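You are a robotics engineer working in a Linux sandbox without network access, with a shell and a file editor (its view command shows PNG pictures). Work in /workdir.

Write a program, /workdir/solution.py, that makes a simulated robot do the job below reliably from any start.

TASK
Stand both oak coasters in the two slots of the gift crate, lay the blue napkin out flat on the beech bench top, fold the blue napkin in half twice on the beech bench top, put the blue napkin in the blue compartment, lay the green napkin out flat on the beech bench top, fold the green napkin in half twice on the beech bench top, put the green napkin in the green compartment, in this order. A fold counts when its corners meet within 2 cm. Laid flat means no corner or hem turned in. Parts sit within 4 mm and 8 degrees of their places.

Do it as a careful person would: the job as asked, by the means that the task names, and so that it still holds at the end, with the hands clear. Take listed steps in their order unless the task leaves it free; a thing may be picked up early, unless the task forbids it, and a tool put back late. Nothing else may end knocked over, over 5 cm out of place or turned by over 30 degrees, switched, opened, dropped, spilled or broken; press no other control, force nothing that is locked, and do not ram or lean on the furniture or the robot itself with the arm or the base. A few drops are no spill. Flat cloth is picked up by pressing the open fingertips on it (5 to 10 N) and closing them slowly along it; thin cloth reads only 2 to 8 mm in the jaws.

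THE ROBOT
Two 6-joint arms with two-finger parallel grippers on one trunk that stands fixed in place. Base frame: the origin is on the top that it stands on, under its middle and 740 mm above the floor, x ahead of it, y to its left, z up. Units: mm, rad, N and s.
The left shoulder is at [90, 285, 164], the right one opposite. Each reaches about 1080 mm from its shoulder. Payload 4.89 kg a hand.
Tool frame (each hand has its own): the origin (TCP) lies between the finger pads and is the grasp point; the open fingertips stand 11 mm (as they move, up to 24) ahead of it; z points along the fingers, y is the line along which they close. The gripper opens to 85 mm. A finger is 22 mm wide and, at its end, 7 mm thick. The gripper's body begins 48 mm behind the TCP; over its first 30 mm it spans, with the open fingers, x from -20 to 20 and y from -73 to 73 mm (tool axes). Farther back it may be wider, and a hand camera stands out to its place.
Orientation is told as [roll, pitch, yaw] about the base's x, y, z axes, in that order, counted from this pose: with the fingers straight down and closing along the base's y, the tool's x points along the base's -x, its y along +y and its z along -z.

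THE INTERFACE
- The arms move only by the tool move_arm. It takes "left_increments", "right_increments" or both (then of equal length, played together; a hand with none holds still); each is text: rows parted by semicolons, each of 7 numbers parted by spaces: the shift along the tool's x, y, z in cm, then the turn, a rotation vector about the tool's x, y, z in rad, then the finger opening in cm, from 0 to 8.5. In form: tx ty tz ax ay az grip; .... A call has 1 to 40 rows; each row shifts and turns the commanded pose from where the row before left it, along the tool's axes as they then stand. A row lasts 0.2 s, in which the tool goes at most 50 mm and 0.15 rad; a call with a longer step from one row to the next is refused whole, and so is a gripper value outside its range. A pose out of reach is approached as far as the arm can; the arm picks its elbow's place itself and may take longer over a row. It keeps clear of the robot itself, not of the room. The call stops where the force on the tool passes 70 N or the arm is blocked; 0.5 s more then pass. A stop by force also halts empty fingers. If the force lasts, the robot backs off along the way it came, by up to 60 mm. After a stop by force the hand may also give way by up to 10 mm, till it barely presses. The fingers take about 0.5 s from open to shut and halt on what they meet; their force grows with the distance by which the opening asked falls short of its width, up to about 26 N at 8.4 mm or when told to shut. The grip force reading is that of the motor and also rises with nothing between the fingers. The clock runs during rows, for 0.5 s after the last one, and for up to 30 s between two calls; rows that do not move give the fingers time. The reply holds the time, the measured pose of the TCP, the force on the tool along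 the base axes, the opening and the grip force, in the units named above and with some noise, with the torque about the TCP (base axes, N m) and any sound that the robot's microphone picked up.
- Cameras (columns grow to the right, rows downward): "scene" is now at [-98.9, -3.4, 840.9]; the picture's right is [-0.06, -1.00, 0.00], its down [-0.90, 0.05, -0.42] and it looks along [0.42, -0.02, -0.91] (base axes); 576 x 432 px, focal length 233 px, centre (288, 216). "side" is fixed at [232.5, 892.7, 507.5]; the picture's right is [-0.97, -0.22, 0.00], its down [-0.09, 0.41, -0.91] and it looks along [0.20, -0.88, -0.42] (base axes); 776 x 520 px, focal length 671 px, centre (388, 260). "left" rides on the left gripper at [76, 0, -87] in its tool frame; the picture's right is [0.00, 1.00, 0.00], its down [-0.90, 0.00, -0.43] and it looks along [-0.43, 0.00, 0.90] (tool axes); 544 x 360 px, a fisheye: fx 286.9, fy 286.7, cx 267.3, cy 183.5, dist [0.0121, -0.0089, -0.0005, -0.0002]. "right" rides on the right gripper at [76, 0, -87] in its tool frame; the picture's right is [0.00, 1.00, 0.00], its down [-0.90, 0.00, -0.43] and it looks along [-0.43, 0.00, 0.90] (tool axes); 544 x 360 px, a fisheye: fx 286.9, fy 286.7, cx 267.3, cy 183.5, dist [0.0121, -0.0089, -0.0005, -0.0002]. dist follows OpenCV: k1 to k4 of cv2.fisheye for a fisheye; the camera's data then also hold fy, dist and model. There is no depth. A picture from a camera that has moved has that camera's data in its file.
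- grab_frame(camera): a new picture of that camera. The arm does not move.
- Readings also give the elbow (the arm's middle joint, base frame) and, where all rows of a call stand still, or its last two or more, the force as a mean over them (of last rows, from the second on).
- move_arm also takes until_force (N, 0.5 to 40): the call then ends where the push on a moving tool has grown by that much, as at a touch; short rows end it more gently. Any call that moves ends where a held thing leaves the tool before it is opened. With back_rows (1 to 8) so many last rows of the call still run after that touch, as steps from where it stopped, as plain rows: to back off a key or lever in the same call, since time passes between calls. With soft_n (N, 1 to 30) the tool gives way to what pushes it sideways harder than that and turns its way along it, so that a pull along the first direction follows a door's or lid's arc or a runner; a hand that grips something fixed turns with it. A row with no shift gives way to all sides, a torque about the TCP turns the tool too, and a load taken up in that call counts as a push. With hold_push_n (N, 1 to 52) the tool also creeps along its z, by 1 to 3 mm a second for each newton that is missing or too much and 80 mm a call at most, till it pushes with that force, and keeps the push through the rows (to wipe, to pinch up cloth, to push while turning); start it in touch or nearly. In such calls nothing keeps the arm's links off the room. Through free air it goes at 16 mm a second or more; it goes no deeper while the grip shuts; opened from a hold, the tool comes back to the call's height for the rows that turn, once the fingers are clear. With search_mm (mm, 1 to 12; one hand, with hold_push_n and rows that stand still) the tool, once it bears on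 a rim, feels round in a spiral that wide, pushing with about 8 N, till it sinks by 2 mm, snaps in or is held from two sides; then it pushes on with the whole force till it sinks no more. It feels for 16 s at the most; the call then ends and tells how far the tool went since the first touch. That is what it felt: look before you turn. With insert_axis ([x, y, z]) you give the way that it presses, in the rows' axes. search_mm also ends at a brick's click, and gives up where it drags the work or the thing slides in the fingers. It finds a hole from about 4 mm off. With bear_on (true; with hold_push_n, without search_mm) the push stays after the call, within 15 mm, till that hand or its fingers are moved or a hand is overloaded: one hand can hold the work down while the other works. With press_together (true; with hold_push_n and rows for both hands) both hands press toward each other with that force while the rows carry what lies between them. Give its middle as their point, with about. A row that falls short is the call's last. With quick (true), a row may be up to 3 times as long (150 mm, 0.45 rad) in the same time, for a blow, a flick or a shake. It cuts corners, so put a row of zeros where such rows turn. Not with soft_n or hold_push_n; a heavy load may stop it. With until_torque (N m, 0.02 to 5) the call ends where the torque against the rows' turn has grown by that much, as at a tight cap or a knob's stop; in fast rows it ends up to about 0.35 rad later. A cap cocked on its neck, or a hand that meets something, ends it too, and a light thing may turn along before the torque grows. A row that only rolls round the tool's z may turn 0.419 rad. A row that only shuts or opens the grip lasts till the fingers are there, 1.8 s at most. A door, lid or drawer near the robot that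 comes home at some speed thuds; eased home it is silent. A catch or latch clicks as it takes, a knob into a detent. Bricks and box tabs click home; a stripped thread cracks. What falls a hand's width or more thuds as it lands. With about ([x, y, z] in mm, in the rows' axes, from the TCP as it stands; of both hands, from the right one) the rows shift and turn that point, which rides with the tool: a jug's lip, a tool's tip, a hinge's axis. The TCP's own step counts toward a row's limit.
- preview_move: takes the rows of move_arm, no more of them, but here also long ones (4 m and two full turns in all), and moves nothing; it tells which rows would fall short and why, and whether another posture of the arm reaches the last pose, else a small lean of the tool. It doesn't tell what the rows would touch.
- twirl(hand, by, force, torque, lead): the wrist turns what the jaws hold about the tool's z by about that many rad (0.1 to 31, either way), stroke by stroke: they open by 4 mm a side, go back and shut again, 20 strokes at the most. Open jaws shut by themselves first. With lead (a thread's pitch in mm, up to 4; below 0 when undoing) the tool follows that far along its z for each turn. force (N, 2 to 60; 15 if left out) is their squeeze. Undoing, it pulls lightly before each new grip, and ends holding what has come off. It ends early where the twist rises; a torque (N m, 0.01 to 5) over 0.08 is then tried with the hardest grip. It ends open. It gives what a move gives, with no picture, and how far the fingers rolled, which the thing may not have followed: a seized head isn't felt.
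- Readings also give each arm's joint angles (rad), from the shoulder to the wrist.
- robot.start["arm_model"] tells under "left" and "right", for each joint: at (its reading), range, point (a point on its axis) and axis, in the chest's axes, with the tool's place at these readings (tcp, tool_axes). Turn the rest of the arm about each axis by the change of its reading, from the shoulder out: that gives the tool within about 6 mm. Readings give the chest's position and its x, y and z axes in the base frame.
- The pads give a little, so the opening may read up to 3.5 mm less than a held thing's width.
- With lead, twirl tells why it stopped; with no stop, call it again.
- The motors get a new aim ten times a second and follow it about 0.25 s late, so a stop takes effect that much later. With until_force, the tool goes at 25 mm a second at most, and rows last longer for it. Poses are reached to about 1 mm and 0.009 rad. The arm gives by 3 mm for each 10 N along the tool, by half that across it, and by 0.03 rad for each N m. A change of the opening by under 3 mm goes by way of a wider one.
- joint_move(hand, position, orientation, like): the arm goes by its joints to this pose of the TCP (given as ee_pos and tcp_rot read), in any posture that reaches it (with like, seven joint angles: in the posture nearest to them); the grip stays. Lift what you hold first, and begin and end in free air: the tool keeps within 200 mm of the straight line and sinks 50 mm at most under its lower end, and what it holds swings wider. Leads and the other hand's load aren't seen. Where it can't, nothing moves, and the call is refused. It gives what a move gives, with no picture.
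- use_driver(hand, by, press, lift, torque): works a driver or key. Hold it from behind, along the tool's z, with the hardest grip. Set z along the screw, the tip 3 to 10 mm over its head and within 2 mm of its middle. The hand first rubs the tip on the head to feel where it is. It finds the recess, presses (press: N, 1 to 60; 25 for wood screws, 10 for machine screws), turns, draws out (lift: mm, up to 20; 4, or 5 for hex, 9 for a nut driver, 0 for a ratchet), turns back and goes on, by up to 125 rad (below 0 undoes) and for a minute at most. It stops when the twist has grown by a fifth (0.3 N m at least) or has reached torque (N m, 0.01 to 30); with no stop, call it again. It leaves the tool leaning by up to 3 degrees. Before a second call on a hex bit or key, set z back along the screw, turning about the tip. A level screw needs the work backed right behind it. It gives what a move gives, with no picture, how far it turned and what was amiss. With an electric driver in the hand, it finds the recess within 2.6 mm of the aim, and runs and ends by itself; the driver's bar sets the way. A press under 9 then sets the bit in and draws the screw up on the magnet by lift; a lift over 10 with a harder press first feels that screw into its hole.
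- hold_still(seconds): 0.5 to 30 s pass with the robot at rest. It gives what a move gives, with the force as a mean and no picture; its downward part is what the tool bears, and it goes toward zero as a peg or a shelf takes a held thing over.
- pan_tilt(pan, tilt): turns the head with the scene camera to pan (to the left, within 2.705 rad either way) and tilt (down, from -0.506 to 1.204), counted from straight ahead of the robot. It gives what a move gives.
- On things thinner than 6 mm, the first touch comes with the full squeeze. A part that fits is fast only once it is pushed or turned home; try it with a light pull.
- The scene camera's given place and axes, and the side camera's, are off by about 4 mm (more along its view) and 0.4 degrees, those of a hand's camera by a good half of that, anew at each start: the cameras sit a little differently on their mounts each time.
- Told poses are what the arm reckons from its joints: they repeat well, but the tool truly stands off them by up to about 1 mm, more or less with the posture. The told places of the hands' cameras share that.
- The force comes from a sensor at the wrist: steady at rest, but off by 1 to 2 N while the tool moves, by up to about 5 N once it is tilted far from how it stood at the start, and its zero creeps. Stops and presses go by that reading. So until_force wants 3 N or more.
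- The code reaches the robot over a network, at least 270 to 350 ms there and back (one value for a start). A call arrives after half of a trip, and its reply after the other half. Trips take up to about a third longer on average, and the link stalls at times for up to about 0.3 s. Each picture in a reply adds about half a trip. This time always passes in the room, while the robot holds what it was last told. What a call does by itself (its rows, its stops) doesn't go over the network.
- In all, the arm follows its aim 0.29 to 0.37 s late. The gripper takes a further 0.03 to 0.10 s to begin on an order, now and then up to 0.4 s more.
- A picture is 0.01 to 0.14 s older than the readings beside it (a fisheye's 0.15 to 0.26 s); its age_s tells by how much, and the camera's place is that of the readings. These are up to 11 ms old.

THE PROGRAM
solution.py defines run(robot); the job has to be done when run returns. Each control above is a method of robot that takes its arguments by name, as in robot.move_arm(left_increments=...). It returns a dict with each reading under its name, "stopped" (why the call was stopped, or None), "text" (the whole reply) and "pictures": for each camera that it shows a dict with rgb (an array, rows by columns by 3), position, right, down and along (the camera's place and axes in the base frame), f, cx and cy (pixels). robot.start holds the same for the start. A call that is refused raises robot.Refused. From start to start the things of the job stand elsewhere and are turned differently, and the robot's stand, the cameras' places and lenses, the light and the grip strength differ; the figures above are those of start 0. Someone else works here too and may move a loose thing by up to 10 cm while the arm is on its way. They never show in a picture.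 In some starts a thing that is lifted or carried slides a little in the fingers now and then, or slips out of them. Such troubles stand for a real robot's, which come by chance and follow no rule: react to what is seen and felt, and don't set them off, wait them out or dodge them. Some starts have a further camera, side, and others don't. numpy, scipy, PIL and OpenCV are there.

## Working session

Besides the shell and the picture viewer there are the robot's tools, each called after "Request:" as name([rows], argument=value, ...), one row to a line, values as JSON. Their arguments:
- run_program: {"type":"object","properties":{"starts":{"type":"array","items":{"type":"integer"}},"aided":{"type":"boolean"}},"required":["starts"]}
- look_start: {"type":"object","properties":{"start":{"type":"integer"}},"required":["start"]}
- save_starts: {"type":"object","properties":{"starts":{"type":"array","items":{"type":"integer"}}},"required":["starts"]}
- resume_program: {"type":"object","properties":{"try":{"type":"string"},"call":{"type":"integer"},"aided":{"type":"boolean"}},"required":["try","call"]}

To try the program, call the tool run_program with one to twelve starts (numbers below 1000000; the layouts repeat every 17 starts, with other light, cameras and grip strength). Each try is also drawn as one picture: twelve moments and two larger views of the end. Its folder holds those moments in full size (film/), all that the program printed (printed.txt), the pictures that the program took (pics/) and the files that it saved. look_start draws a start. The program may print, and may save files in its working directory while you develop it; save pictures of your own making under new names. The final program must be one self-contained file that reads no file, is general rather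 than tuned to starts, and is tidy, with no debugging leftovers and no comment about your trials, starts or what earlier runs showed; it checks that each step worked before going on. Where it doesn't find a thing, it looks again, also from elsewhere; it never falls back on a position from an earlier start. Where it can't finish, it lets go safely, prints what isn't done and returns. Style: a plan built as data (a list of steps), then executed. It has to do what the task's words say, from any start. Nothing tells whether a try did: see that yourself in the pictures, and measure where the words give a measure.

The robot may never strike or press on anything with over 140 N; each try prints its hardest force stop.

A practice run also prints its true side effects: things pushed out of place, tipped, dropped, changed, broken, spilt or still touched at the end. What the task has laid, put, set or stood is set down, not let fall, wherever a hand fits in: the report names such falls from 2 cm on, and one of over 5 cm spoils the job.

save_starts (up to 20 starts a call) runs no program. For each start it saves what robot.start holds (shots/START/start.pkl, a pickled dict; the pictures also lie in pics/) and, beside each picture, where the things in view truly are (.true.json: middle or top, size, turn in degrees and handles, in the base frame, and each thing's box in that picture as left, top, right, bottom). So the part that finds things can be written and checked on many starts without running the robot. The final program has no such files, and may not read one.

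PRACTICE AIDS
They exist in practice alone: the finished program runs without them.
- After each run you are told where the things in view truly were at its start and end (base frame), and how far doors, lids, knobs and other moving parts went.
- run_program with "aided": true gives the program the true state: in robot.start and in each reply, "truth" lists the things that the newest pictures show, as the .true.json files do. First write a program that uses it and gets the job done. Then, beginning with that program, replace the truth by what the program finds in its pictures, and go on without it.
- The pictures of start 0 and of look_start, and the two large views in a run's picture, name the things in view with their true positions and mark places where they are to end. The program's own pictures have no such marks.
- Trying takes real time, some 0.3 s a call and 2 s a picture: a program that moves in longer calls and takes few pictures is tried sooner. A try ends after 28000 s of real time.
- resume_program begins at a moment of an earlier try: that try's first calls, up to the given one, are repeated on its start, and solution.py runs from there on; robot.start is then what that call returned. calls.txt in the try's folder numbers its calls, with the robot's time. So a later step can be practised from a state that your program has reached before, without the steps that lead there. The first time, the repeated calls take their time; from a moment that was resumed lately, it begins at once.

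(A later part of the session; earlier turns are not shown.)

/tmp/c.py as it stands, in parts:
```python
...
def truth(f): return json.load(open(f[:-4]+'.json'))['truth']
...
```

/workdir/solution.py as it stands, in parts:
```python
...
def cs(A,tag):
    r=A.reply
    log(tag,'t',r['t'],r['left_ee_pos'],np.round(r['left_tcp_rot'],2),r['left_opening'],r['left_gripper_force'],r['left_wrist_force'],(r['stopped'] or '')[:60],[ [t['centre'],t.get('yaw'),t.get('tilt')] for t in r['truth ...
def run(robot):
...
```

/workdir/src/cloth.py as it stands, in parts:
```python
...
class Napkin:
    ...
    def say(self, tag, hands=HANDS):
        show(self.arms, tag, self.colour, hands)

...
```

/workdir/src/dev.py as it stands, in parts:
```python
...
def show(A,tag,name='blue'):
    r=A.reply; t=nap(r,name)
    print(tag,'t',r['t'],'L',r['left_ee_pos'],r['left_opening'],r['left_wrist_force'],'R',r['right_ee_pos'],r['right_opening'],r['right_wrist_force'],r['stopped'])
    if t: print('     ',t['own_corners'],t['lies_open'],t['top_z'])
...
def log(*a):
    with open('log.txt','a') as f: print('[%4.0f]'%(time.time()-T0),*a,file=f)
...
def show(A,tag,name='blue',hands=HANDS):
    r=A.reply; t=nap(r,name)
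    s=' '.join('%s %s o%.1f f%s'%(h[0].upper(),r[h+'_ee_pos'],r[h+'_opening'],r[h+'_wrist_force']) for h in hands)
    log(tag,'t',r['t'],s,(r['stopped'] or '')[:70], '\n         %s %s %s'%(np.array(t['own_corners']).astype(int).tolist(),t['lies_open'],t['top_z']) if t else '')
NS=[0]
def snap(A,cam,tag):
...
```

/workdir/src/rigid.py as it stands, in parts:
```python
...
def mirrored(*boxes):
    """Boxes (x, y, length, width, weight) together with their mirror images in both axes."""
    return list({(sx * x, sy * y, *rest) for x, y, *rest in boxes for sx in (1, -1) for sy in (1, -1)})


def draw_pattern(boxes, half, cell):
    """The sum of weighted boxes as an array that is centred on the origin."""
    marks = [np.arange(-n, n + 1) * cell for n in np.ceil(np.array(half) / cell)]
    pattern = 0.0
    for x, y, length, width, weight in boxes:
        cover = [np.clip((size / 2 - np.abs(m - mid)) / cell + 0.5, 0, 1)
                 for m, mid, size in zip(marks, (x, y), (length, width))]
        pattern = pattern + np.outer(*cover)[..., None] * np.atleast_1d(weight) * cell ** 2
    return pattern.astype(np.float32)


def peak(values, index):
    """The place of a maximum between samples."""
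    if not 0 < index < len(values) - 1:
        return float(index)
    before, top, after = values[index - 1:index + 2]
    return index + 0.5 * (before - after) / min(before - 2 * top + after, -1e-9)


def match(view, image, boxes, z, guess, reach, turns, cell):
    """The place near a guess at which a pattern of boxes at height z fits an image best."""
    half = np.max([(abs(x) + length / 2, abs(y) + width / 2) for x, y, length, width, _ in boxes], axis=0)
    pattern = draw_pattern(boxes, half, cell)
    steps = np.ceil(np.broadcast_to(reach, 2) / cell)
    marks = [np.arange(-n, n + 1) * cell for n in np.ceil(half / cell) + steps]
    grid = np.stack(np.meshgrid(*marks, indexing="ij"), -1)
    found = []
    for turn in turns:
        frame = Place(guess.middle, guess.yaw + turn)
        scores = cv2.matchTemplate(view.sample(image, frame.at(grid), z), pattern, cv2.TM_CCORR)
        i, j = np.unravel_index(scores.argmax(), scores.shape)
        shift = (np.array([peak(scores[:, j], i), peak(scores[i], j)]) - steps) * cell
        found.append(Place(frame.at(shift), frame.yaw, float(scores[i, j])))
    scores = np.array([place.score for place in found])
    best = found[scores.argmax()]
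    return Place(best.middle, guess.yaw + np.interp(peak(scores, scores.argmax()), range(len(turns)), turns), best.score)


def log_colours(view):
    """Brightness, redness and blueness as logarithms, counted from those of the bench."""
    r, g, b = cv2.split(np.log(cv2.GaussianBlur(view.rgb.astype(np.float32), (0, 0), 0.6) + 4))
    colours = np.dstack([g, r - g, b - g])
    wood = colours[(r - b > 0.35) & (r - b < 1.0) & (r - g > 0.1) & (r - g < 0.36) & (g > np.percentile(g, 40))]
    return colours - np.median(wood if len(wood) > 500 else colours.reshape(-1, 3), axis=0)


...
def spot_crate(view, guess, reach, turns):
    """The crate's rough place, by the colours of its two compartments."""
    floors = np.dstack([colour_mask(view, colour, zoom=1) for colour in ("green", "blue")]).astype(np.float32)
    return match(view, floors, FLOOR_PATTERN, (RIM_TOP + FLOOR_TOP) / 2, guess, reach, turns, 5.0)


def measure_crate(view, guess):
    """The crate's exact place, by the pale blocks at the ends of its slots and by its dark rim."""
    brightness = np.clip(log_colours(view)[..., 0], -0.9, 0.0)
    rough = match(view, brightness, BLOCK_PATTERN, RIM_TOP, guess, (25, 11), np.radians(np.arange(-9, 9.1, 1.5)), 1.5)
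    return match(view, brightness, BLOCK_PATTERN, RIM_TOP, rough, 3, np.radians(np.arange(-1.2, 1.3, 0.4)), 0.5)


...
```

```bash
cd /workdir
rm src/cloth.py src/rigid.py src/exp_* src/old_*
cat > src/geo.py <<'E'
"""Packs the gift crate: two coasters into its slots, two napkins laid out, folded twice and put away.

Lengths are in mm and angles in rad, in the robot's base frame.
"""
import re
from collections import namedtuple

import cv2
import numpy as np
from scipy import ndimage
from scipy.spatial.transform import Rotation

SIDE = 250.0  # of a napkin
CRATE = np.array([90.0, 198.0])  # half its length and width
COMPARTMENT = 84.0  # half its side
COMPARTMENT_Y = {"green": 108.0, "blue": -108.0}
SLOT_Y = 12.25
RIM_TOP, FLOOR_TOP = 36.0, 6.0
COASTER_TOP = 98.0  # as it stands in its holder
WORK_SPOT = np.array([230.0, -25.0])  # the stretch of bench before the crate that both hands reach
UP = np.array([0.0, 0.0, 1.0])


class Trouble(Exception):
    """A step did not go as planned."""


# ---------------------------------------------------------------- geometry

def length(v):
    return float(np.linalg.norm(v))


def unit(v):
    return v / max(length(v), 1e-9)


def heading(angle):
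    return np.array([np.cos(angle), np.sin(angle)])


def bearing(v):
    return float(np.arctan2(v[1], v[0]))


def left_of(v):
    return np.array([-v[1], v[0]])


def cross(a, b):
    return a[..., 0] * b[..., 1] - a[..., 1] * b[..., 0]


def nearest_angle(angle, middle, period=2 * np.pi):
    return (angle - middle + period / 2) % period - period / 2 + middle


def spin(angle):
    return Rotation.from_euler("z", angle).as_matrix()


def degrees_within(most, step):
    return np.radians(np.arange(-most, most + step / 2, step))


def grid(*marks):
    return np.stack(np.meshgrid(*marks, indexing="ij"), -1)


def meeting(a, u, b, v):
    """Where the line through a along u meets that through b along v."""
    return a + u * cross(b - a, v) / (cross(u, v) or 1e-9)


def fit_line(points):
    """A point on the best line, its direction from the first point to the last, and the scatter about it."""
    middle = points.mean(0)
    _, spread, axes = np.linalg.svd(points - middle, full_matrices=False)
    return middle, axes[0] * np.sign(axes[0] @ (points[-1] - points[0]) + 1e-9), spread[-1] / np.sqrt(len(points))


def sides(corners):
    return list(zip(corners, np.roll(corners, -1, 0)))


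def side_lengths(corners):
    return np.array([length(b - a) for a, b in sides(corners)])


def facing(corners, way):
    """The corners in an order that begins with the two of the side that faces that way."""
    return np.roll(corners, -int(np.argmax([(a + b) @ way for a, b in sides(corners)])), 0)


class Place:
    """A middle and a turn on the bench; score tells how well a picture bore it out."""

    def __init__(self, middle, yaw, score=0.0):
        self.middle, self.yaw, self.score = np.array(middle, float), float(yaw), score
        self.axes = np.array([heading(yaw), left_of(heading(yaw))])

    def at(self, points):
        return self.middle + np.asarray(points, float) @ self.axes

    def local(self, points):
        return (np.asarray(points, float) - self.middle) @ self.axes.T

    def clearance(self, points, half):
        """How far the nearest of the points stays outside a box that is centred here."""
        return (np.abs(self.local(points)) - half).max(-1).min()


class View:
    """A picture with its camera's place and lens."""

    def __init__(self, picture):
        self.rgb = np.ascontiguousarray(picture["rgb"])
        self.pos = np.array(picture["position"], float)
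        u, _, vt = np.linalg.svd(np.array([picture["right"], picture["down"], picture["along"]], float))
        self.axes = u @ vt
        self.f = np.array([picture["f"], picture.get("fy", picture["f"])], float)
        self.c = np.array([picture["cx"], picture["cy"]], float)
        self.dist = np.array(picture["dist"], float) if picture.get("model") == "fisheye" else None

    def bend(self, theta):
        t2, k = theta * theta, self.dist
        return theta * (1 + t2 * (k[0] + t2 * (k[1] + t2 * (k[2] + t2 * k[3]))))

    def project(self, points):
        q = (np.asarray(points, float) - self.pos) @ self.axes.T
        if self.dist is None:
            xy = q[..., :2] / np.maximum(q[..., 2:], 1e-3)
        else:
            r = np.maximum(np.linalg.norm(q[..., :2], axis=-1, keepdims=True), 1e-9)
            xy = q[..., :2] / r * self.bend(np.minimum(np.arctan2(r, q[..., 2:]), 1.5))
        return xy * self.f + self.c

    def rays(self, pixels):
        xy = (np.asarray(pixels, float) - self.c) / self.f
        if self.dist is None:
            d = np.concatenate([xy, np.ones_like(xy[..., :1])], -1)
        else:
            r = np.maximum(np.linalg.norm(xy, axis=-1, keepdims=True), 1e-9)
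            theta = r.copy()
            for _ in range(6):
                theta += r - self.bend(theta)
            d = np.concatenate([xy / r * np.sin(theta), np.cos(theta)], -1)
        d = d @ self.axes
        return d / np.linalg.norm(d, axis=-1, keepdims=True)

    def on_level(self, pixels, z):
        """The points of the level z that these pixels show."""
        d = self.rays(pixels)
        return (self.pos + d * ((z - self.pos[2]) / np.minimum(d[..., 2:], -1e-3)))[..., :2]

    def pixels(self, points, z):
        return self.project(np.concatenate([points, np.full_like(points[..., :1], z)], -1))

    def sample(self, image, points, z):
        """An image's values at a grid of points on the level z; zero where the camera does not see them."""
        return cv2.remap(image, self.pixels(points, z).astype(np.float32), None, cv2.INTER_LINEAR)

    def blank(self, image, place, half, levels, zoom=1):
        """Clears the part of an image, enlarged by zoom, that shows a box."""
        points = place.at(grid(*[np.linspace(-h, h, 9) for h in half]).reshape(-1, 2))
        pixels = np.concatenate([self.pixels(points, z) for z in levels])
        cv2.fillConvexPoly(image, cv2.convexHull(np.round(pixels * zoom).astype(np.int32)), 0)
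E
cat > src/motion.py <<'E'
from geo import *  #src
# ---------------------------------------------------------------- moving the arms

HANDS = ("left", "right")
OUTWARD = {"left": 1.0, "right": -1.0}
OTHER = {"left": "right", "right": "left"}
ARM_BASE = {hand: np.array([60.0, 420.0 * OUTWARD[hand]]) for hand in HANDS}
FINGERS_DOWN = np.diag([-1.0, 1.0, -1.0])
OPEN = 85.0
TIP = 24.0  # how far the shut fingertips stand ahead of the TCP


def turned(yaw=0.0, pitch=0.0, roll=0.0):
    """Tool axes for an orientation as the robot tells it."""
    return Rotation.from_euler("xyz", [roll, pitch, yaw]).as_matrix() @ FINGERS_DOWN


def turn_between(a, b):
    return Rotation.from_matrix(a.T @ b).as_rotvec()


def tip_ahead(opening):
    """How far the fingertips stand ahead of the TCP."""
    return np.sqrt(56.8 ** 2 - (opening / 2 - 5.4) ** 2) - 32.0


def mid_yaw(hand, pos):
    """The yaw at which the last wrist joint is in the middle of its range, with the tool upright at pos."""
    reach = np.asarray(pos)[:2] - ARM_BASE[hand]
    return bearing(reach) + OUTWARD[hand] * np.arcsin(min(127.0 / length(reach), 1.0))


def ramp(rows):
    """Parts of a way, for a move that speeds up and slows down and needs so many rows at full speed."""
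    speeds = np.ones(int(np.ceil(rows)) + 1)
    speeds[[0, -1]] = 0.5
    return np.cumsum(speeds) / speeds.sum()


class Pose:
    """A tool pose with a finger opening."""

    def __init__(self, pos, axes, grip):
        self.pos, self.axes, self.grip = np.array(pos, float), axes, float(grip)

    def but(self, by=0.0, z=None, axes=None, grip=None):
        new = Pose(self.pos + by, self.axes if axes is None else axes, self.grip if grip is None else grip)
        if z is not None:
            new.pos[2] = z
        return new

    def spun(self, angle):
        return self.but(axes=spin(angle) @ self.axes)

    def toward(self, other, part):
        turn = Rotation.from_rotvec(turn_between(self.axes, other.axes) * part).as_matrix()
        return Pose(self.pos + (other.pos - self.pos) * part, self.axes @ turn,
                    self.grip + (other.grip - self.grip) * part)

    def yaw(self, hand):
        """The yaw, unwrapped to lie within the range of that hand's wrist."""
        return nearest_angle(bearing(-self.axes[:, 0]), mid_yaw(hand, self.pos))

    def fingertips(self):
        return self.pos + self.axes[:, 2] * tip_ahead(self.grip)


def parked(hand):
    return Pose([330, 290 * OUTWARD[hand], 300], turned(-0.8 * OUTWARD[hand]), OPEN)


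def halfway(hand):
    """A pose between an upright tool and one that looks across to the other hand."""
    return Pose([330, 150 * OUTWARD[hand], 310], turned(-1.08 * OUTWARD[hand], -0.5), OPEN)


def rows_text(start, poses):
    rows = []
    for pose in poses:
        shift = start.axes.T @ (pose.pos - start.pos) / 10
        values = [*shift, *turn_between(start.axes, pose.axes), np.clip(pose.grip, 0, OPEN) / 10]
        rows.append(" ".join(f"{value:.5f}" for value in values))
        start = pose
    return ";".join(rows)


def straight_tracks(start, goals, step, turn):
    """Even rows from the start poses to the goals."""
    count = int(np.ceil(max(max(length(goal.pos - start[hand].pos) / step, 1e-6,
                                length(turn_between(start[hand].axes, goal.axes)) / turn)
                            for hand, goal in goals.items())))
    return {hand: [start[hand].toward(goal, (i + 1) / count) for i in range(count)] for hand, goal in goals.items()}


def gentle_tracks(start, goals, step, turn):
    """Rows that begin and end slowly and turn each wrist the way round that its range allows."""
    ways, count = {}, 2
    for hand, goal in goals.items():
        swing = goal.yaw(hand) - start[hand].yaw(hand)
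        unswung = goal.spun(-swing)
        ways[hand] = (unswung, swing)
        angle = np.hypot(swing, length(turn_between(start[hand].axes, unswung.axes)))
        count = max(count, length(goal.pos - start[hand].pos) / step, angle / turn)
    return {hand: [start[hand].toward(unswung, part).spun(swing * part) for part in ramp(count)]
            for hand, (unswung, swing) in ways.items()}


class Arms:
    """Both arms, moved by absolute poses. A leg is a dict that gives a pose for each hand that moves."""

    def __init__(self, robot):
        self.robot, self.reply = robot, robot.start
        self.aim = {hand: self.measured(hand) for hand in HANDS}
        self.holding = {}  # for each hand that holds something, the opening below which it has lost it

    def opening(self, hand):
        return self.reply[hand + "_opening"]

    def measured(self, hand):
        roll, pitch, yaw = self.reply[hand + "_tcp_rot"]
        return Pose(self.reply[hand + "_ee_pos"], turned(yaw, pitch, roll), min(self.opening(hand), OPEN))

    def play(self, tracks, **options):
        """Sends one pose a row for each hand named; tells whether a touch that was watched for ended it."""
        count = len(next(iter(tracks.values())))
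        for first in range(0, count, 40):
            part = {hand: track[first:first + 40] for hand, track in tracks.items()}
            texts = {hand + "_increments": rows_text(self.aim[hand], part[hand]) for hand in part}
            self.reply = self.robot.move_arm(**texts, **options)
            stop = self.reply["stopped"]
            for hand in part:
                aim, now = part[hand][-1], self.measured(hand)
                astray = length(now.pos - aim.pos) > 8 or length(turn_between(now.axes, aim.axes)) > 0.05
                if astray and not stop and "hold_push_n" not in options: log("ASTRAY", hand, aim.pos, now.pos, self.reply["text"][:200])  #dev
                self.aim[hand] = now.but(grip=aim.grip) if stop or astray or "hold_push_n" in options else aim
            if stop and "until_force" not in options: log("STOP", stop)  #dev
            self.check_holds()
            if stop and "left the tool" in stop:
                done = first + int(re.search(r"\d+|$", stop).group() or 1)
                rest = [{hand: track[i] for hand, track in tracks.items()} for i in range(done, count)]
                return bool(rest) and self.move(*rest, **options)
            if stop and "until_force" not in options:
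                raise Trouble(stop)
            if stop:
                return True
        return False

    def check_holds(self):
        lost = [hand for hand, least in self.holding.items() if self.opening(hand) < least]
        for hand in lost:
            del self.holding[hand]
        if lost:
            raise Trouble(f"the {lost[0]} hand lost its hold")

    def follow(self, legs, make_tracks, step, turn, options):
        hands = [hand for hand in HANDS if any(hand in leg for leg in legs)]
        last, tracks = dict(self.aim), {hand: [] for hand in hands}
        for leg in legs:
            part = make_tracks(last, {hand: leg.get(hand, last[hand]) for hand in hands}, step, turn)
            for hand in hands:
                tracks[hand] += part[hand]
                last[hand] = part[hand][-1]
        return self.play(tracks, **options)

    def move(self, *legs, step=45.0, turn=0.14, **options):
        """Goes through the legs at an even pace of at most step mm a row."""
        return self.follow(legs, straight_tracks, step, turn, options)

    def route(self, *legs, step=45.0, turn=0.14, **options):
        """Goes through the legs and slows down at the end of each."""
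        return self.follow(legs, gentle_tracks, step, turn, options)

    def park(self, hands=HANDS):
        """Opens these hands a little, lifts them clear and takes them aside."""
        eased = {hand: self.aim[hand].but(grip=max(self.opening(hand), 18)) for hand in hands}
        lifted = {hand: pose.but(z=max(pose.pos[2], 220)) for hand, pose in eased.items()}
        upright = {hand: halfway(hand) for hand in hands if self.aim[hand].axes[2, 2] > -0.8}
        self.route(eased, lifted, upright, {hand: parked(hand) for hand in hands})
E
cat > src/sight.py <<'E'
from geo import *  #src
# ---------------------------------------------------------------- seeing cloth

TINT = {"blue": np.array([-0.54, 0.59]), "green": np.array([-0.41, -0.15])}  # redness and blueness, as in log_colours


def log_colours(view):
    """Brightness, redness and blueness as logarithms, counted from those of the bench."""
    r, g, b = cv2.split(np.log(cv2.GaussianBlur(view.rgb.astype(np.float32), (0, 0), 0.6) + 4))
    colours = np.dstack([g, r - g, b - g])
    wood = colours[(r - b > 0.35) & (r - b < 1.0) & (r - g > 0.1) & (r - g < 0.36) & (g > np.percentile(g, 40))]
    return colours - np.median(wood if len(wood) > 500 else colours.reshape(-1, 3), axis=0)


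def colour_mask(view, colour, zoom=1):
    """Where a picture, enlarged by zoom, shows blue or green."""
    smooth = cv2.GaussianBlur(view.rgb.astype(np.float32), (0, 0), 0.7)
    r, g, b = cv2.split(cv2.resize(smooth, None, fx=zoom, fy=zoom, interpolation=cv2.INTER_LINEAR))
    if colour == "blue":
        mask = (b > 1.1 * r + 4) & (b > 1.03 * g + 2)
    else:
        mask = (g > r + 2) & (g > 1.12 * b + 3)
    return cv2.morphologyEx(mask.astype(np.uint8), cv2.MORPH_OPEN, np.ones((3, 3), np.uint8))


def contours_of(mask):
    contours, _ = cv2.findContours(mask, cv2.RETR_EXTERNAL, cv2.CHAIN_APPROX_NONE)
    return [contour for contour in contours if len(contour) > 40]


# A convex corner of an outline; doubt is near 0 for a crisp right angle.
Corner = namedtuple("Corner", "index tip inward doubt")


class Outline:
    """The edge of a cloth on the bench, counter-clockwise in steps of 2 mm."""

    def __init__(self, points):
        if cross(points, np.roll(points, -1, 0)).sum() < 0:
            points = points[::-1]
        for _ in range(2):
            points = (np.roll(points, 1, 0) + points + np.roll(points, -1, 0)) / 3
        ring = np.vstack([points, points[:1]])
        way = np.r_[0, np.cumsum(np.linalg.norm(np.diff(ring, axis=0), axis=1))]
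        marks = np.arange(0, way[-1], 2.0)
        self.points = np.stack([np.interp(marks, way, ring[:, k]) for k in range(2)], 1)
        self.polygon = self.points.astype(np.float32)
        moments = cv2.moments(self.polygon)
        self.area = moments["m00"]
        self.middle = np.array([moments["m10"], moments["m01"]]) / max(self.area, 1e-9)

    def stretch(self, first, last):
        count = len(self.points)
        return self.points[(first + np.arange((last - first) % count + 1)) % count]

    def depth(self, point):
        """How far a point lies inside (negative: outside)."""
        return cv2.pointPolygonTest(self.polygon, (float(point[0]), float(point[1])), True)

    def box(self):
        """The corners, counter-clockwise, of the smallest rectangle round it."""
        corners = cv2.boxPoints(cv2.minAreaRect(self.polygon)).astype(float)
        return corners if cross(corners[1] - corners[0], corners[2] - corners[1]) > 0 else corners[::-1]

    def quad(self):
        """The corners, counter-clockwise, where lines through its four sides meet."""
        corners = self.box()
        for _ in range(2):
            lines = []
            for a, b in sides(corners):
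                along, off = (self.points - a) @ (b - a) / length(b - a) ** 2, cross(unit(b - a), self.points - a)
                side = (along > 0.14) & (along < 0.86) & (off < 35)
                if side.sum() < 8:
                    return self.box()
                lines.append(fit_line(self.points[side])[:2])
            corners = np.array([meeting(*lines[k - 1], *lines[k]) for k in range(4)])
        return corners

    def dents(self, corners):
        """For each side of a quad, how far the cloth falls short of it at the worst, its corners included."""
        return np.array([max(-self.depth(point) for point in np.linspace(a, b, 15)) for a, b in sides(corners)])

    def corners(self):
        p = self.points
        back, on = np.roll(p, 9, 0) - p, np.roll(p, -9, 0) - p
        angles = np.arctan2(cross(on, back), (on * back).sum(1)) % (2 * np.pi)
        sharpest = angles <= ndimage.minimum_filter1d(angles, 17, mode="wrap")
        found = []
        for i in np.nonzero(sharpest & (angles < np.radians(145)))[0]:
            a, u, rough_a = fit_line(self.stretch(i - 16, i - 3)[::-1])
            b, v, rough_b = fit_line(self.stretch(i + 3, i + 16))
            if abs(cross(u, v)) > 0.2:
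                meet = meeting(a, u, b, v)
                blunt = np.linalg.norm(self.stretch(i - 4, i + 4) - meet, axis=1).min()
                skew = abs(np.degrees(np.arccos(u @ v)) - 88)
                doubt = skew / 12 + (max(blunt - 2, 0) + 2 * (rough_a + rough_b)) / 2.5
                found.append(Corner(i, meet if blunt < 6 else p[i], unit(u + v), doubt))
        return found

    def hems(self):
        """Stretches from corner to corner that may be a whole hem, each with the doubt that it is one."""
        corners, found = self.corners(), []
        for a in corners:
            for b in corners:
                span = length(b.tip - a.tip)
                if SIDE - 55 < span < SIDE + 13:
                    bow = np.abs(cross(unit(b.tip - a.tip), self.stretch(a.index, b.index) - a.tip)).max()
                    better, worse = sorted([a.doubt, b.doubt])
                    found.append((better + min(worse, 6) / 2 + bow / 8 + max(SIDE - 5 - span, 0) / 15, a.tip, b.tip))
        return found


def patches(view, mask, colour, z):
    """Outlines of those parts of a mask (at twice the picture's size) that have a napkin's tint and lie at height z."""
    tints, found = log_colours(view)[..., 1:], []
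    for contour in contours_of(mask):
        filled = cv2.drawContours(np.zeros_like(mask), [contour], 0, 1, -1)[::2, ::2] > 0
        points = view.on_level((contour[:, 0] - 0.5) / 2, z)
        if filled.any() and np.abs(points).max() < 1200 and length(np.median(tints[filled], 0) - TINT[colour]) < 0.2:
            found.append(Outline(points))
    return [outline for outline in found if outline.area > 2500]


def silhouette(view, backdrop, colour):
    """Where a hanging napkin may be: its colour, or, as grazing light bleaches it, a change from the backdrop."""
    rows, columns = np.indices(view.rgb.shape[:2])
    source = backdrop.project(view.pos + 1500 * view.rays(np.stack([columns, rows], -1))).astype(np.float32)
    before = cv2.remap(backdrop.rgb, source, None, cv2.INTER_LINEAR, borderMode=cv2.BORDER_REPLICATE)
    before, now = (np.log(cv2.GaussianBlur(rgb.astype(np.float32), (0, 0), 0.7) + 12) for rgb in (before, view.rgb))
    coloured = colour_mask(view, colour) > 0
    now -= np.median((now - before)[~coloured & (before.max(-1) < np.log(250))], axis=0)
    near = np.ones((3, 3), np.uint8)
    change = np.maximum(cv2.erode(before, near) - now, now - cv2.dilate(before, near)).max(-1)
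    changed = (change > 0.16) & (ndimage.distance_transform_edt(~coloured) < 45)
    mask = cv2.morphologyEx((changed | coloured).astype(np.uint8), cv2.MORPH_CLOSE, np.ones((5, 7), np.uint8))
    return cv2.dilate(mask, np.ones((3, 9), np.uint8))


def carve(shots):
    """The points that all silhouettes allow, counted from the hold and in axes that turn with the holding hand."""
    span = np.arange(-135.0, 136.0, 3.0)
    cells = grid(span, span, -np.arange(90.0, 360.0, 3.0))
    points = cells.reshape(-1, 3)
    left = np.arange(len(points))
    for view, mask, hold, yaw in shots:
        pixels = np.round(view.project(hold + points[left] @ spin(yaw).T)).astype(int)
        pixels = np.clip(pixels, 0, np.array(mask.shape[::-1]) - 1)
        left = left[mask[pixels[:, 1], pixels[:, 0]] > 0]
    solid = np.zeros(len(points), bool)
    solid[left] = True
    labels, count = ndimage.label(solid.reshape(cells.shape[:3]), np.ones((3, 3, 3)))
    return points[labels.ravel() == 1 + np.bincount(labels.ravel())[1:].argmax()] if count else points[:0]


# ---------------------------------------------------------------- seeing the crate and the coasters

def mirrored(*boxes):
    """Boxes (x, y, length, width, weight) together with their mirror images in both axes."""
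    return [(sx * x, sy * y, *rest) for x, y, *rest in boxes for sx in (1, -1) for sy in (1, -1)]


FLOOR_PATTERN = [box for colour, own in (("green", np.array([1, 0])), ("blue", np.array([0, 1]))) for box in (
    (0, COMPARTMENT_Y[colour], 150, 150, own / 150 ** 2), (0, COMPARTMENT_Y[colour], 220, 216, -own / 220 ** 2 / 2))]
BLOCK_PATTERN = mirrored((65.5, SLOT_Y, 37, 11.7, 1 / 1200), (65.5, SLOT_Y, 47, 21.7, -1 / 2830),
                         (87, 110, 6, 160, -1 / 4800), (87, 110, 14, 160, 1 / 11200))
EDGE_PATTERN = [(-2.5, 0, 86, 10, 1.6 / 860), (-2.5, 0, 98, 22, -0.6 / 860)]  # its far chamfer is out of sight


def draw_pattern(boxes, half, cell):
    """The sum of weighted boxes as an array that is centred on the origin."""
    marks = [np.arange(-n, n + 1) * cell for n in np.ceil(half / cell)]
    pattern = 0.0
    for x, y, long, wide, weight in boxes:
        cover = [np.clip((size / 2 - np.abs(m - mid)) / cell + 0.5, 0, 1)
                 for m, mid, size in zip(marks, (x, y), (long, wide))]
        pattern = pattern + np.outer(*cover)[..., None] * np.atleast_1d(weight) * cell ** 2
    return pattern.astype(np.float32)


def peak(values, index):
    """The place of a maximum between samples."""
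    if not 0 < index < len(values) - 1:
        return float(index)
    before, top, after = values[index - 1:index + 2]
    return index + 0.5 * (before - after) / min(before - 2 * top + after, -1e-9)


def match(view, image, boxes, z, guess, reach, turns, cell):
    """The place near a guess at which a pattern of boxes at height z fits an image best."""
    half = np.max([(abs(x) + long / 2, abs(y) + wide / 2) for x, y, long, wide, _ in boxes], axis=0)
    pattern = draw_pattern(boxes, half, cell)
    steps = np.ceil(np.broadcast_to(reach, 2) / cell)
    points = grid(*[np.arange(-n, n + 1) * cell for n in np.ceil(half / cell) + steps])
    found = []
    for turn in turns:
        frame = Place(guess.middle, guess.yaw + turn)
        scores = cv2.matchTemplate(view.sample(image, frame.at(points), z), pattern, cv2.TM_CCORR)
        i, j = np.unravel_index(scores.argmax(), scores.shape)
        shift = (np.array([peak(scores[:, j], i), peak(scores[i], j)]) - steps) * cell
        found.append(Place(frame.at(shift), frame.yaw, float(scores[i, j])))
    scores = np.array([place.score for place in found])
    best = found[scores.argmax()]
    turn = np.interp(peak(scores, scores.argmax()), range(len(turns)), turns)
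    return Place(best.middle, guess.yaw + turn, best.score)


def spot_crate(view, guess, reach, turns):
    """The crate's rough place, by the colours of its two compartments."""
    floors = np.dstack([colour_mask(view, colour) for colour in ("green", "blue")]).astype(np.float32)
    return match(view, floors, FLOOR_PATTERN, (RIM_TOP + FLOOR_TOP) / 2, guess, reach, turns, 5.0)


def measure_crate(view, guess):
    """The crate's exact place, by the pale blocks at the ends of its slots and by its dark rim."""
    brightness = np.clip(log_colours(view)[..., 0], -0.9, 0.0)
    rough = match(view, brightness, BLOCK_PATTERN, RIM_TOP, guess, (25, 11), degrees_within(9, 1.5), 1.5)
    return match(view, brightness, BLOCK_PATTERN, RIM_TOP, rough, 3, degrees_within(1.2, 0.4), 0.5)


def find_edge(view, likeness, guess, reach, turns):
    """The top edge of an upright coaster, given how much each pixel looks like it."""
    rough = match(view, likeness, EDGE_PATTERN, COASTER_TOP, guess, reach, turns, 2.5)
    return match(view, likeness, EDGE_PATTERN, COASTER_TOP, rough, 6, degrees_within(6, 1.5), 0.8)
E
cat > src/bench.py <<'E'
from motion import *  #src
from sight import *  #src
# ---------------------------------------------------------------- the bench

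FLOOR_POINTS = grid(*[np.arange(-COMPARTMENT, COMPARTMENT + 1, 1.5)] * 2)


class Bench:
    """What the cameras have told of the bench and the crate."""

    def __init__(self, arms):
        self.arms = arms
        self.camera_error = np.zeros(3)  # of the left hand's camera, in its tool's axes
        self.crate = self.crate_view = None
        self.obstacles = []  # low things that the fingers keep off, each a place and half its size
        self.bare_floors = {}
        self.backdrops = {}

    def look(self, camera):
        view = View(self.arms.robot.grab_frame(camera=camera)["pictures"][camera])  #final
        view = snap(self.arms, camera)  #dev
        if camera == "left":
            view.pos -= self.arms.aim["left"].axes @ self.camera_error
        return view

    def search_crate(self):
        """The crate's rough place, as the head's camera sees it."""
        for pan in (None, 0.0, 0.5, -0.5):
            if pan is not None:
                self.arms.route({hand: parked(hand).but(grip=self.arms.aim[hand].grip) for hand in HANDS})
                self.arms.robot.pan_tilt(pan=pan, tilt=1.15)
            crate = spot_crate(self.look("scene"), Place([400, 0], 0), 400, degrees_within(180, 6))
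            log("spot", crate.middle, crate.yaw, crate.score)  #dev
            if crate.score > 1.0:
                return crate
        raise Trouble("the crate is not to be seen")

    def look_at_crate(self, turn=0.0):
        """Finds the crate's exact place from above, with the left hand."""
        self.crate = self.crate or self.search_crate()
        for _ in range(4):
            guess, yaw = self.crate, self.crate.yaw + turn
            above = Pose([*(guess.middle + 15 * heading(yaw)), 200], turned(yaw), self.arms.aim["left"].grip)
            aside = parked("right").but(by=[0, min(guess.middle[1], 0), 0])
            self.arms.route({"left": above, "right": aside})
            self.crate_view = self.look("left")
            rough = spot_crate(self.crate_view, guess, 130, degrees_within(30, 5))
            self.crate = measure_crate(self.crate_view, rough) if rough.score > 0.9 else self.search_crate()
            log("crate", self.crate.middle, "%.1f deg, scores %.2f %.2f" % (np.degrees(self.crate.yaw), rough.score, self.crate.score), "true", truth(self.arms, "plywood gift crate"))  #dev
            if rough.score > 0.9 and length(self.crate.middle - guess.middle) < 20:
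                return self.crate
        raise Trouble("the crate could not be measured")

    def check_camera(self):
        """Finds how far the left hand's camera is off: its error turns with the hand, the crate does not."""
        for _ in range(3):
            from_behind, from_before = self.look_at_crate(-np.pi), self.look_at_crate()
            error = (from_before.middle - from_behind.middle) / 2
            if length(error) < 12:
                self.camera_error += self.arms.aim["left"].axes.T @ np.r_[error, 0]
                self.crate = Place(from_before.middle - error, from_before.yaw)
                self.crate_view.pos[:2] -= error
                log("camera error", error)  #dev
                return
        raise Trouble("two looks at the crate disagree")

    def crate_colour(self, xs, ys):
        """The colour of a part of the crate's top in the last look at it."""
        colours = self.crate_view.sample(log_colours(self.crate_view), self.crate.at(grid(xs, ys)), RIM_TOP)
        return np.median(colours, axis=(0, 1))

    def compartment(self, colour):
        return Place(self.crate.at([0, COMPARTMENT_Y[colour]]), self.crate.yaw)

    def floor_brightness(self, colour):
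        points = self.compartment(colour).at(FLOOR_POINTS)
        return self.crate_view.sample(log_colours(self.crate_view)[..., 0], points, FLOOR_TOP + 4)

    def contents(self, colour):
        """The outline of what lies in a compartment, by the change from its bare floor; None if nothing does."""
        change = cv2.GaussianBlur(self.floor_brightness(colour) - self.bare_floors[colour], (0, 0), 1.0)
        np.save("change_%s_%d" % (colour, NS[0]), change)  #dev
        mask = cv2.morphologyEx((np.abs(change) > 0.08).astype(np.uint8), cv2.MORPH_OPEN, np.ones((7, 7), np.uint8))
        found = [Outline(self.compartment(colour).at(FLOOR_POINTS[contour[:, 0, 1], contour[:, 0, 0]]))
                 for contour in contours_of(mask)]
        return max((outline for outline in found if outline.area > 2500), key=lambda o: o.area, default=None)

    def has_room(self, hand, point, yaw, opening):
        """Whether an upright hand reaches down to a point, clear of the crate's walls and of the coasters."""
        frame = Place(point, yaw)
        fingers = frame.at(grid([-13, 13], np.linspace(-1, 1, 5) * (opening / 2 + 9)))
        body = frame.at([(-100, 0), (-76, -25), (-76, 25), (-50, 0), *grid([-20, 20], [-73, -36, 0, 36, 73]).reshape(-1, 2)])
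        within = any(np.abs(self.compartment(colour).local(fingers)).max() < COMPARTMENT - 5 for colour in COMPARTMENT_Y)
        return (length(point - ARM_BASE[hand]) > 262 and 85 < point[0] < 660
                and abs(yaw - mid_yaw(hand, point)) < 2.9
                and (within or self.crate.clearance(fingers, CRATE) > 4)
                and self.crate.clearance(body, (52, 30)) > 0
                and all(place.clearance(fingers, half) > 0 for place, half in self.obstacles))
E
cat > src/coasters.py <<'E'
from bench import *  #src
# ---------------------------------------------------------------- the coasters

GRASP_Z, CARRY_Z = COASTER_TOP - 2, 200.0
SEATED_BELOW = 107.0  # height of the TCP; a coaster that rests on the crate's rim holds it near 124
SHIFTS = sorted(grid([0, 3, -3, 6, -6], [0, 1.3, -1.3, 2.6, -2.6]).reshape(-1, 2),
                key=lambda shift: length(shift / [3.2, 1.3]))[:15]


class Coasters:
    """Takes the coasters from their holder and stands them in the slots, with the left hand."""

    def __init__(self, bench):
        self.bench, self.arms = bench, bench.arms
        self.edge_colour = None
        self.taken_from = None  # where the coaster in the hand stood

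    def stands_in(self, slot):
        """Whether a coaster hides the pale block at the far end of a slot."""
        return self.bench.crate_colour(np.arange(52.0, 66.0), slot + np.arange(-3.0, 4.0))[0] < -0.45

    def look_for(self, guess, reach, turns):
        view = self.bench.look("left")
        offs = (log_colours(view) - self.edge_colour) / [0.35, 0.075, 0.2]
        likeness = np.exp(-0.5 * (offs ** 2).sum(-1)).astype(np.float32)
        view.blank(likeness, self.bench.crate, CRATE + 6, [0, RIM_TOP])
        view.blank(likeness, self.bench.crate, (52, 24), [RIM_TOP, COASTER_TOP + 4])
        edge = find_edge(view, likeness, guess, reach, turns)
        log("edge", edge.middle, "%.1f deg, score %.2f" % (np.degrees(edge.yaw), edge.score), "true", truth(self.arms, "oak coaster"))  #dev
        return edge if edge.score > 0.3 else None

    def look_closely(self, edge):
        """Follows a coaster until a look from just above finds it where it is expected."""
        for _ in range(4):
            yaw = nearest_angle(edge.yaw, 0, np.pi)
            place = np.minimum(edge.middle + 22 * heading(yaw), [665, np.inf])
            self.arms.route({"left": Pose([*place, 165], turned(yaw), 60)})
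            guess = Place(edge.middle, yaw)
            edge = self.look_for(guess, 16, degrees_within(15, 5)) or self.look_for(guess, 120, degrees_within(45, 5))
            if edge is None or length(edge.middle - guess.middle) < 12:
                return edge
        return None

    def find(self):
        """A coaster that stands outside the crate."""
        y = self.bench.crate.middle[1]
        for spot in ((500, y + 450), (480, y + 300), (380, y + 400), (500, y + 550), (330, y + 100)):
            self.arms.route({"left": Pose([spot[0] + 20, spot[1] - 20, 300], turned(0, 0.3), OPEN)})
            edge = self.look_for(Place(spot, 0), 200, degrees_within(90, 6))
            edge = edge and self.look_closely(edge)
            if edge:
                return edge
        raise Trouble("no upright coaster is to be seen outside the crate")

    def take(self):
        arms, edge = self.arms, self.find()
        grasp = Pose([*edge.middle, GRASP_Z], turned(edge.yaw), 36)
        arms.route({"left": grasp.but(z=135)})
        if arms.move({"left": grasp}, step=5, until_force=6):
            raise Trouble("a finger met something beside the coaster")
        arms.move({"left": grasp.but(grip=0)})
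        say(arms, "grasp", "oak coaster", ["left"])  #dev
        if not 6 < arms.opening("left") < 14:
            raise Trouble("the fingers did not shut on a coaster")
        arms.holding["left"], self.taken_from = 5.0, edge
        self.bench.obstacles.append((edge, (58, 30)))
        arms.move({"left": grasp.but(z=125, grip=0)}, step=8)
        arms.route({"left": grasp.but(z=CARRY_Z, grip=0)}, step=30)

    def lower_into(self, slot):
        """Feels for a slot with the held coaster and lets go once it is seated."""
        arms = self.arms
        for shift in SHIFTS:
            over = Pose([*slot.at(shift), arms.aim["left"].pos[2]], turned(slot.yaw), 0)
            arms.move({"left": over}, step=20)
            arms.move({"left": over.but(z=88)}, step=4, until_force=6)
            say(arms, "lowered %s" % shift, "oak coaster", ["left"])  #dev
            reached = arms.aim["left"]
            if reached.pos[2] < SEATED_BELOW:
                self.let_go()
                return True
            arms.move({"left": reached.but(z=max(reached.pos[2], 124) + 5)}, step=10)
        arms.route({"left": arms.aim["left"].but(z=CARRY_Z)})
        return False

    def let_go(self):
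        self.arms.holding.clear()
        self.taken_from, loose = None, self.arms.aim["left"].but(grip=17)
        self.arms.move({"left": loose})
        self.arms.move({"left": loose.but(z=145)}, step=12)
        self.arms.route({"left": loose.but(z=CARRY_Z, grip=OPEN)})

    def put_back(self):
        """Returns a coaster that is still in the hand to its holder."""
        if self.taken_from and self.arms.holding:
            self.arms.route({"left": self.arms.aim["left"].but(z=CARRY_Z)},
                            {"left": Pose([*self.taken_from.middle, CARRY_Z], turned(self.taken_from.yaw), 0)})
            if not self.lower_into(self.taken_from):
                self.arms.move({"left": self.arms.aim["left"].but(z=88)}, step=4, until_force=6)
                self.let_go()
        self.taken_from = None

    def stand(self, slot):
        bench = self.bench
        if self.edge_colour is None:
            self.edge_colour = bench.crate_colour(np.arange(-80.0, 80.0), np.arange(-2.0, 3.0)) + [0.14, -0.07, 0.12]
        if self.stands_in(slot):
            return
        self.take()
        for _ in range(2):
            crate = bench.look_at_crate()
            if self.lower_into(Place(crate.at([0, slot]), crate.yaw)):
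                break
        else:
            raise Trouble("the coaster does not go into its slot")
        bench.look_at_crate()
        say(self.arms, "stood", "oak coaster", [])  #dev
        if not self.stands_in(slot):
            raise Trouble("the coaster does not stand in its slot")
E
```

```text
(no output)
```

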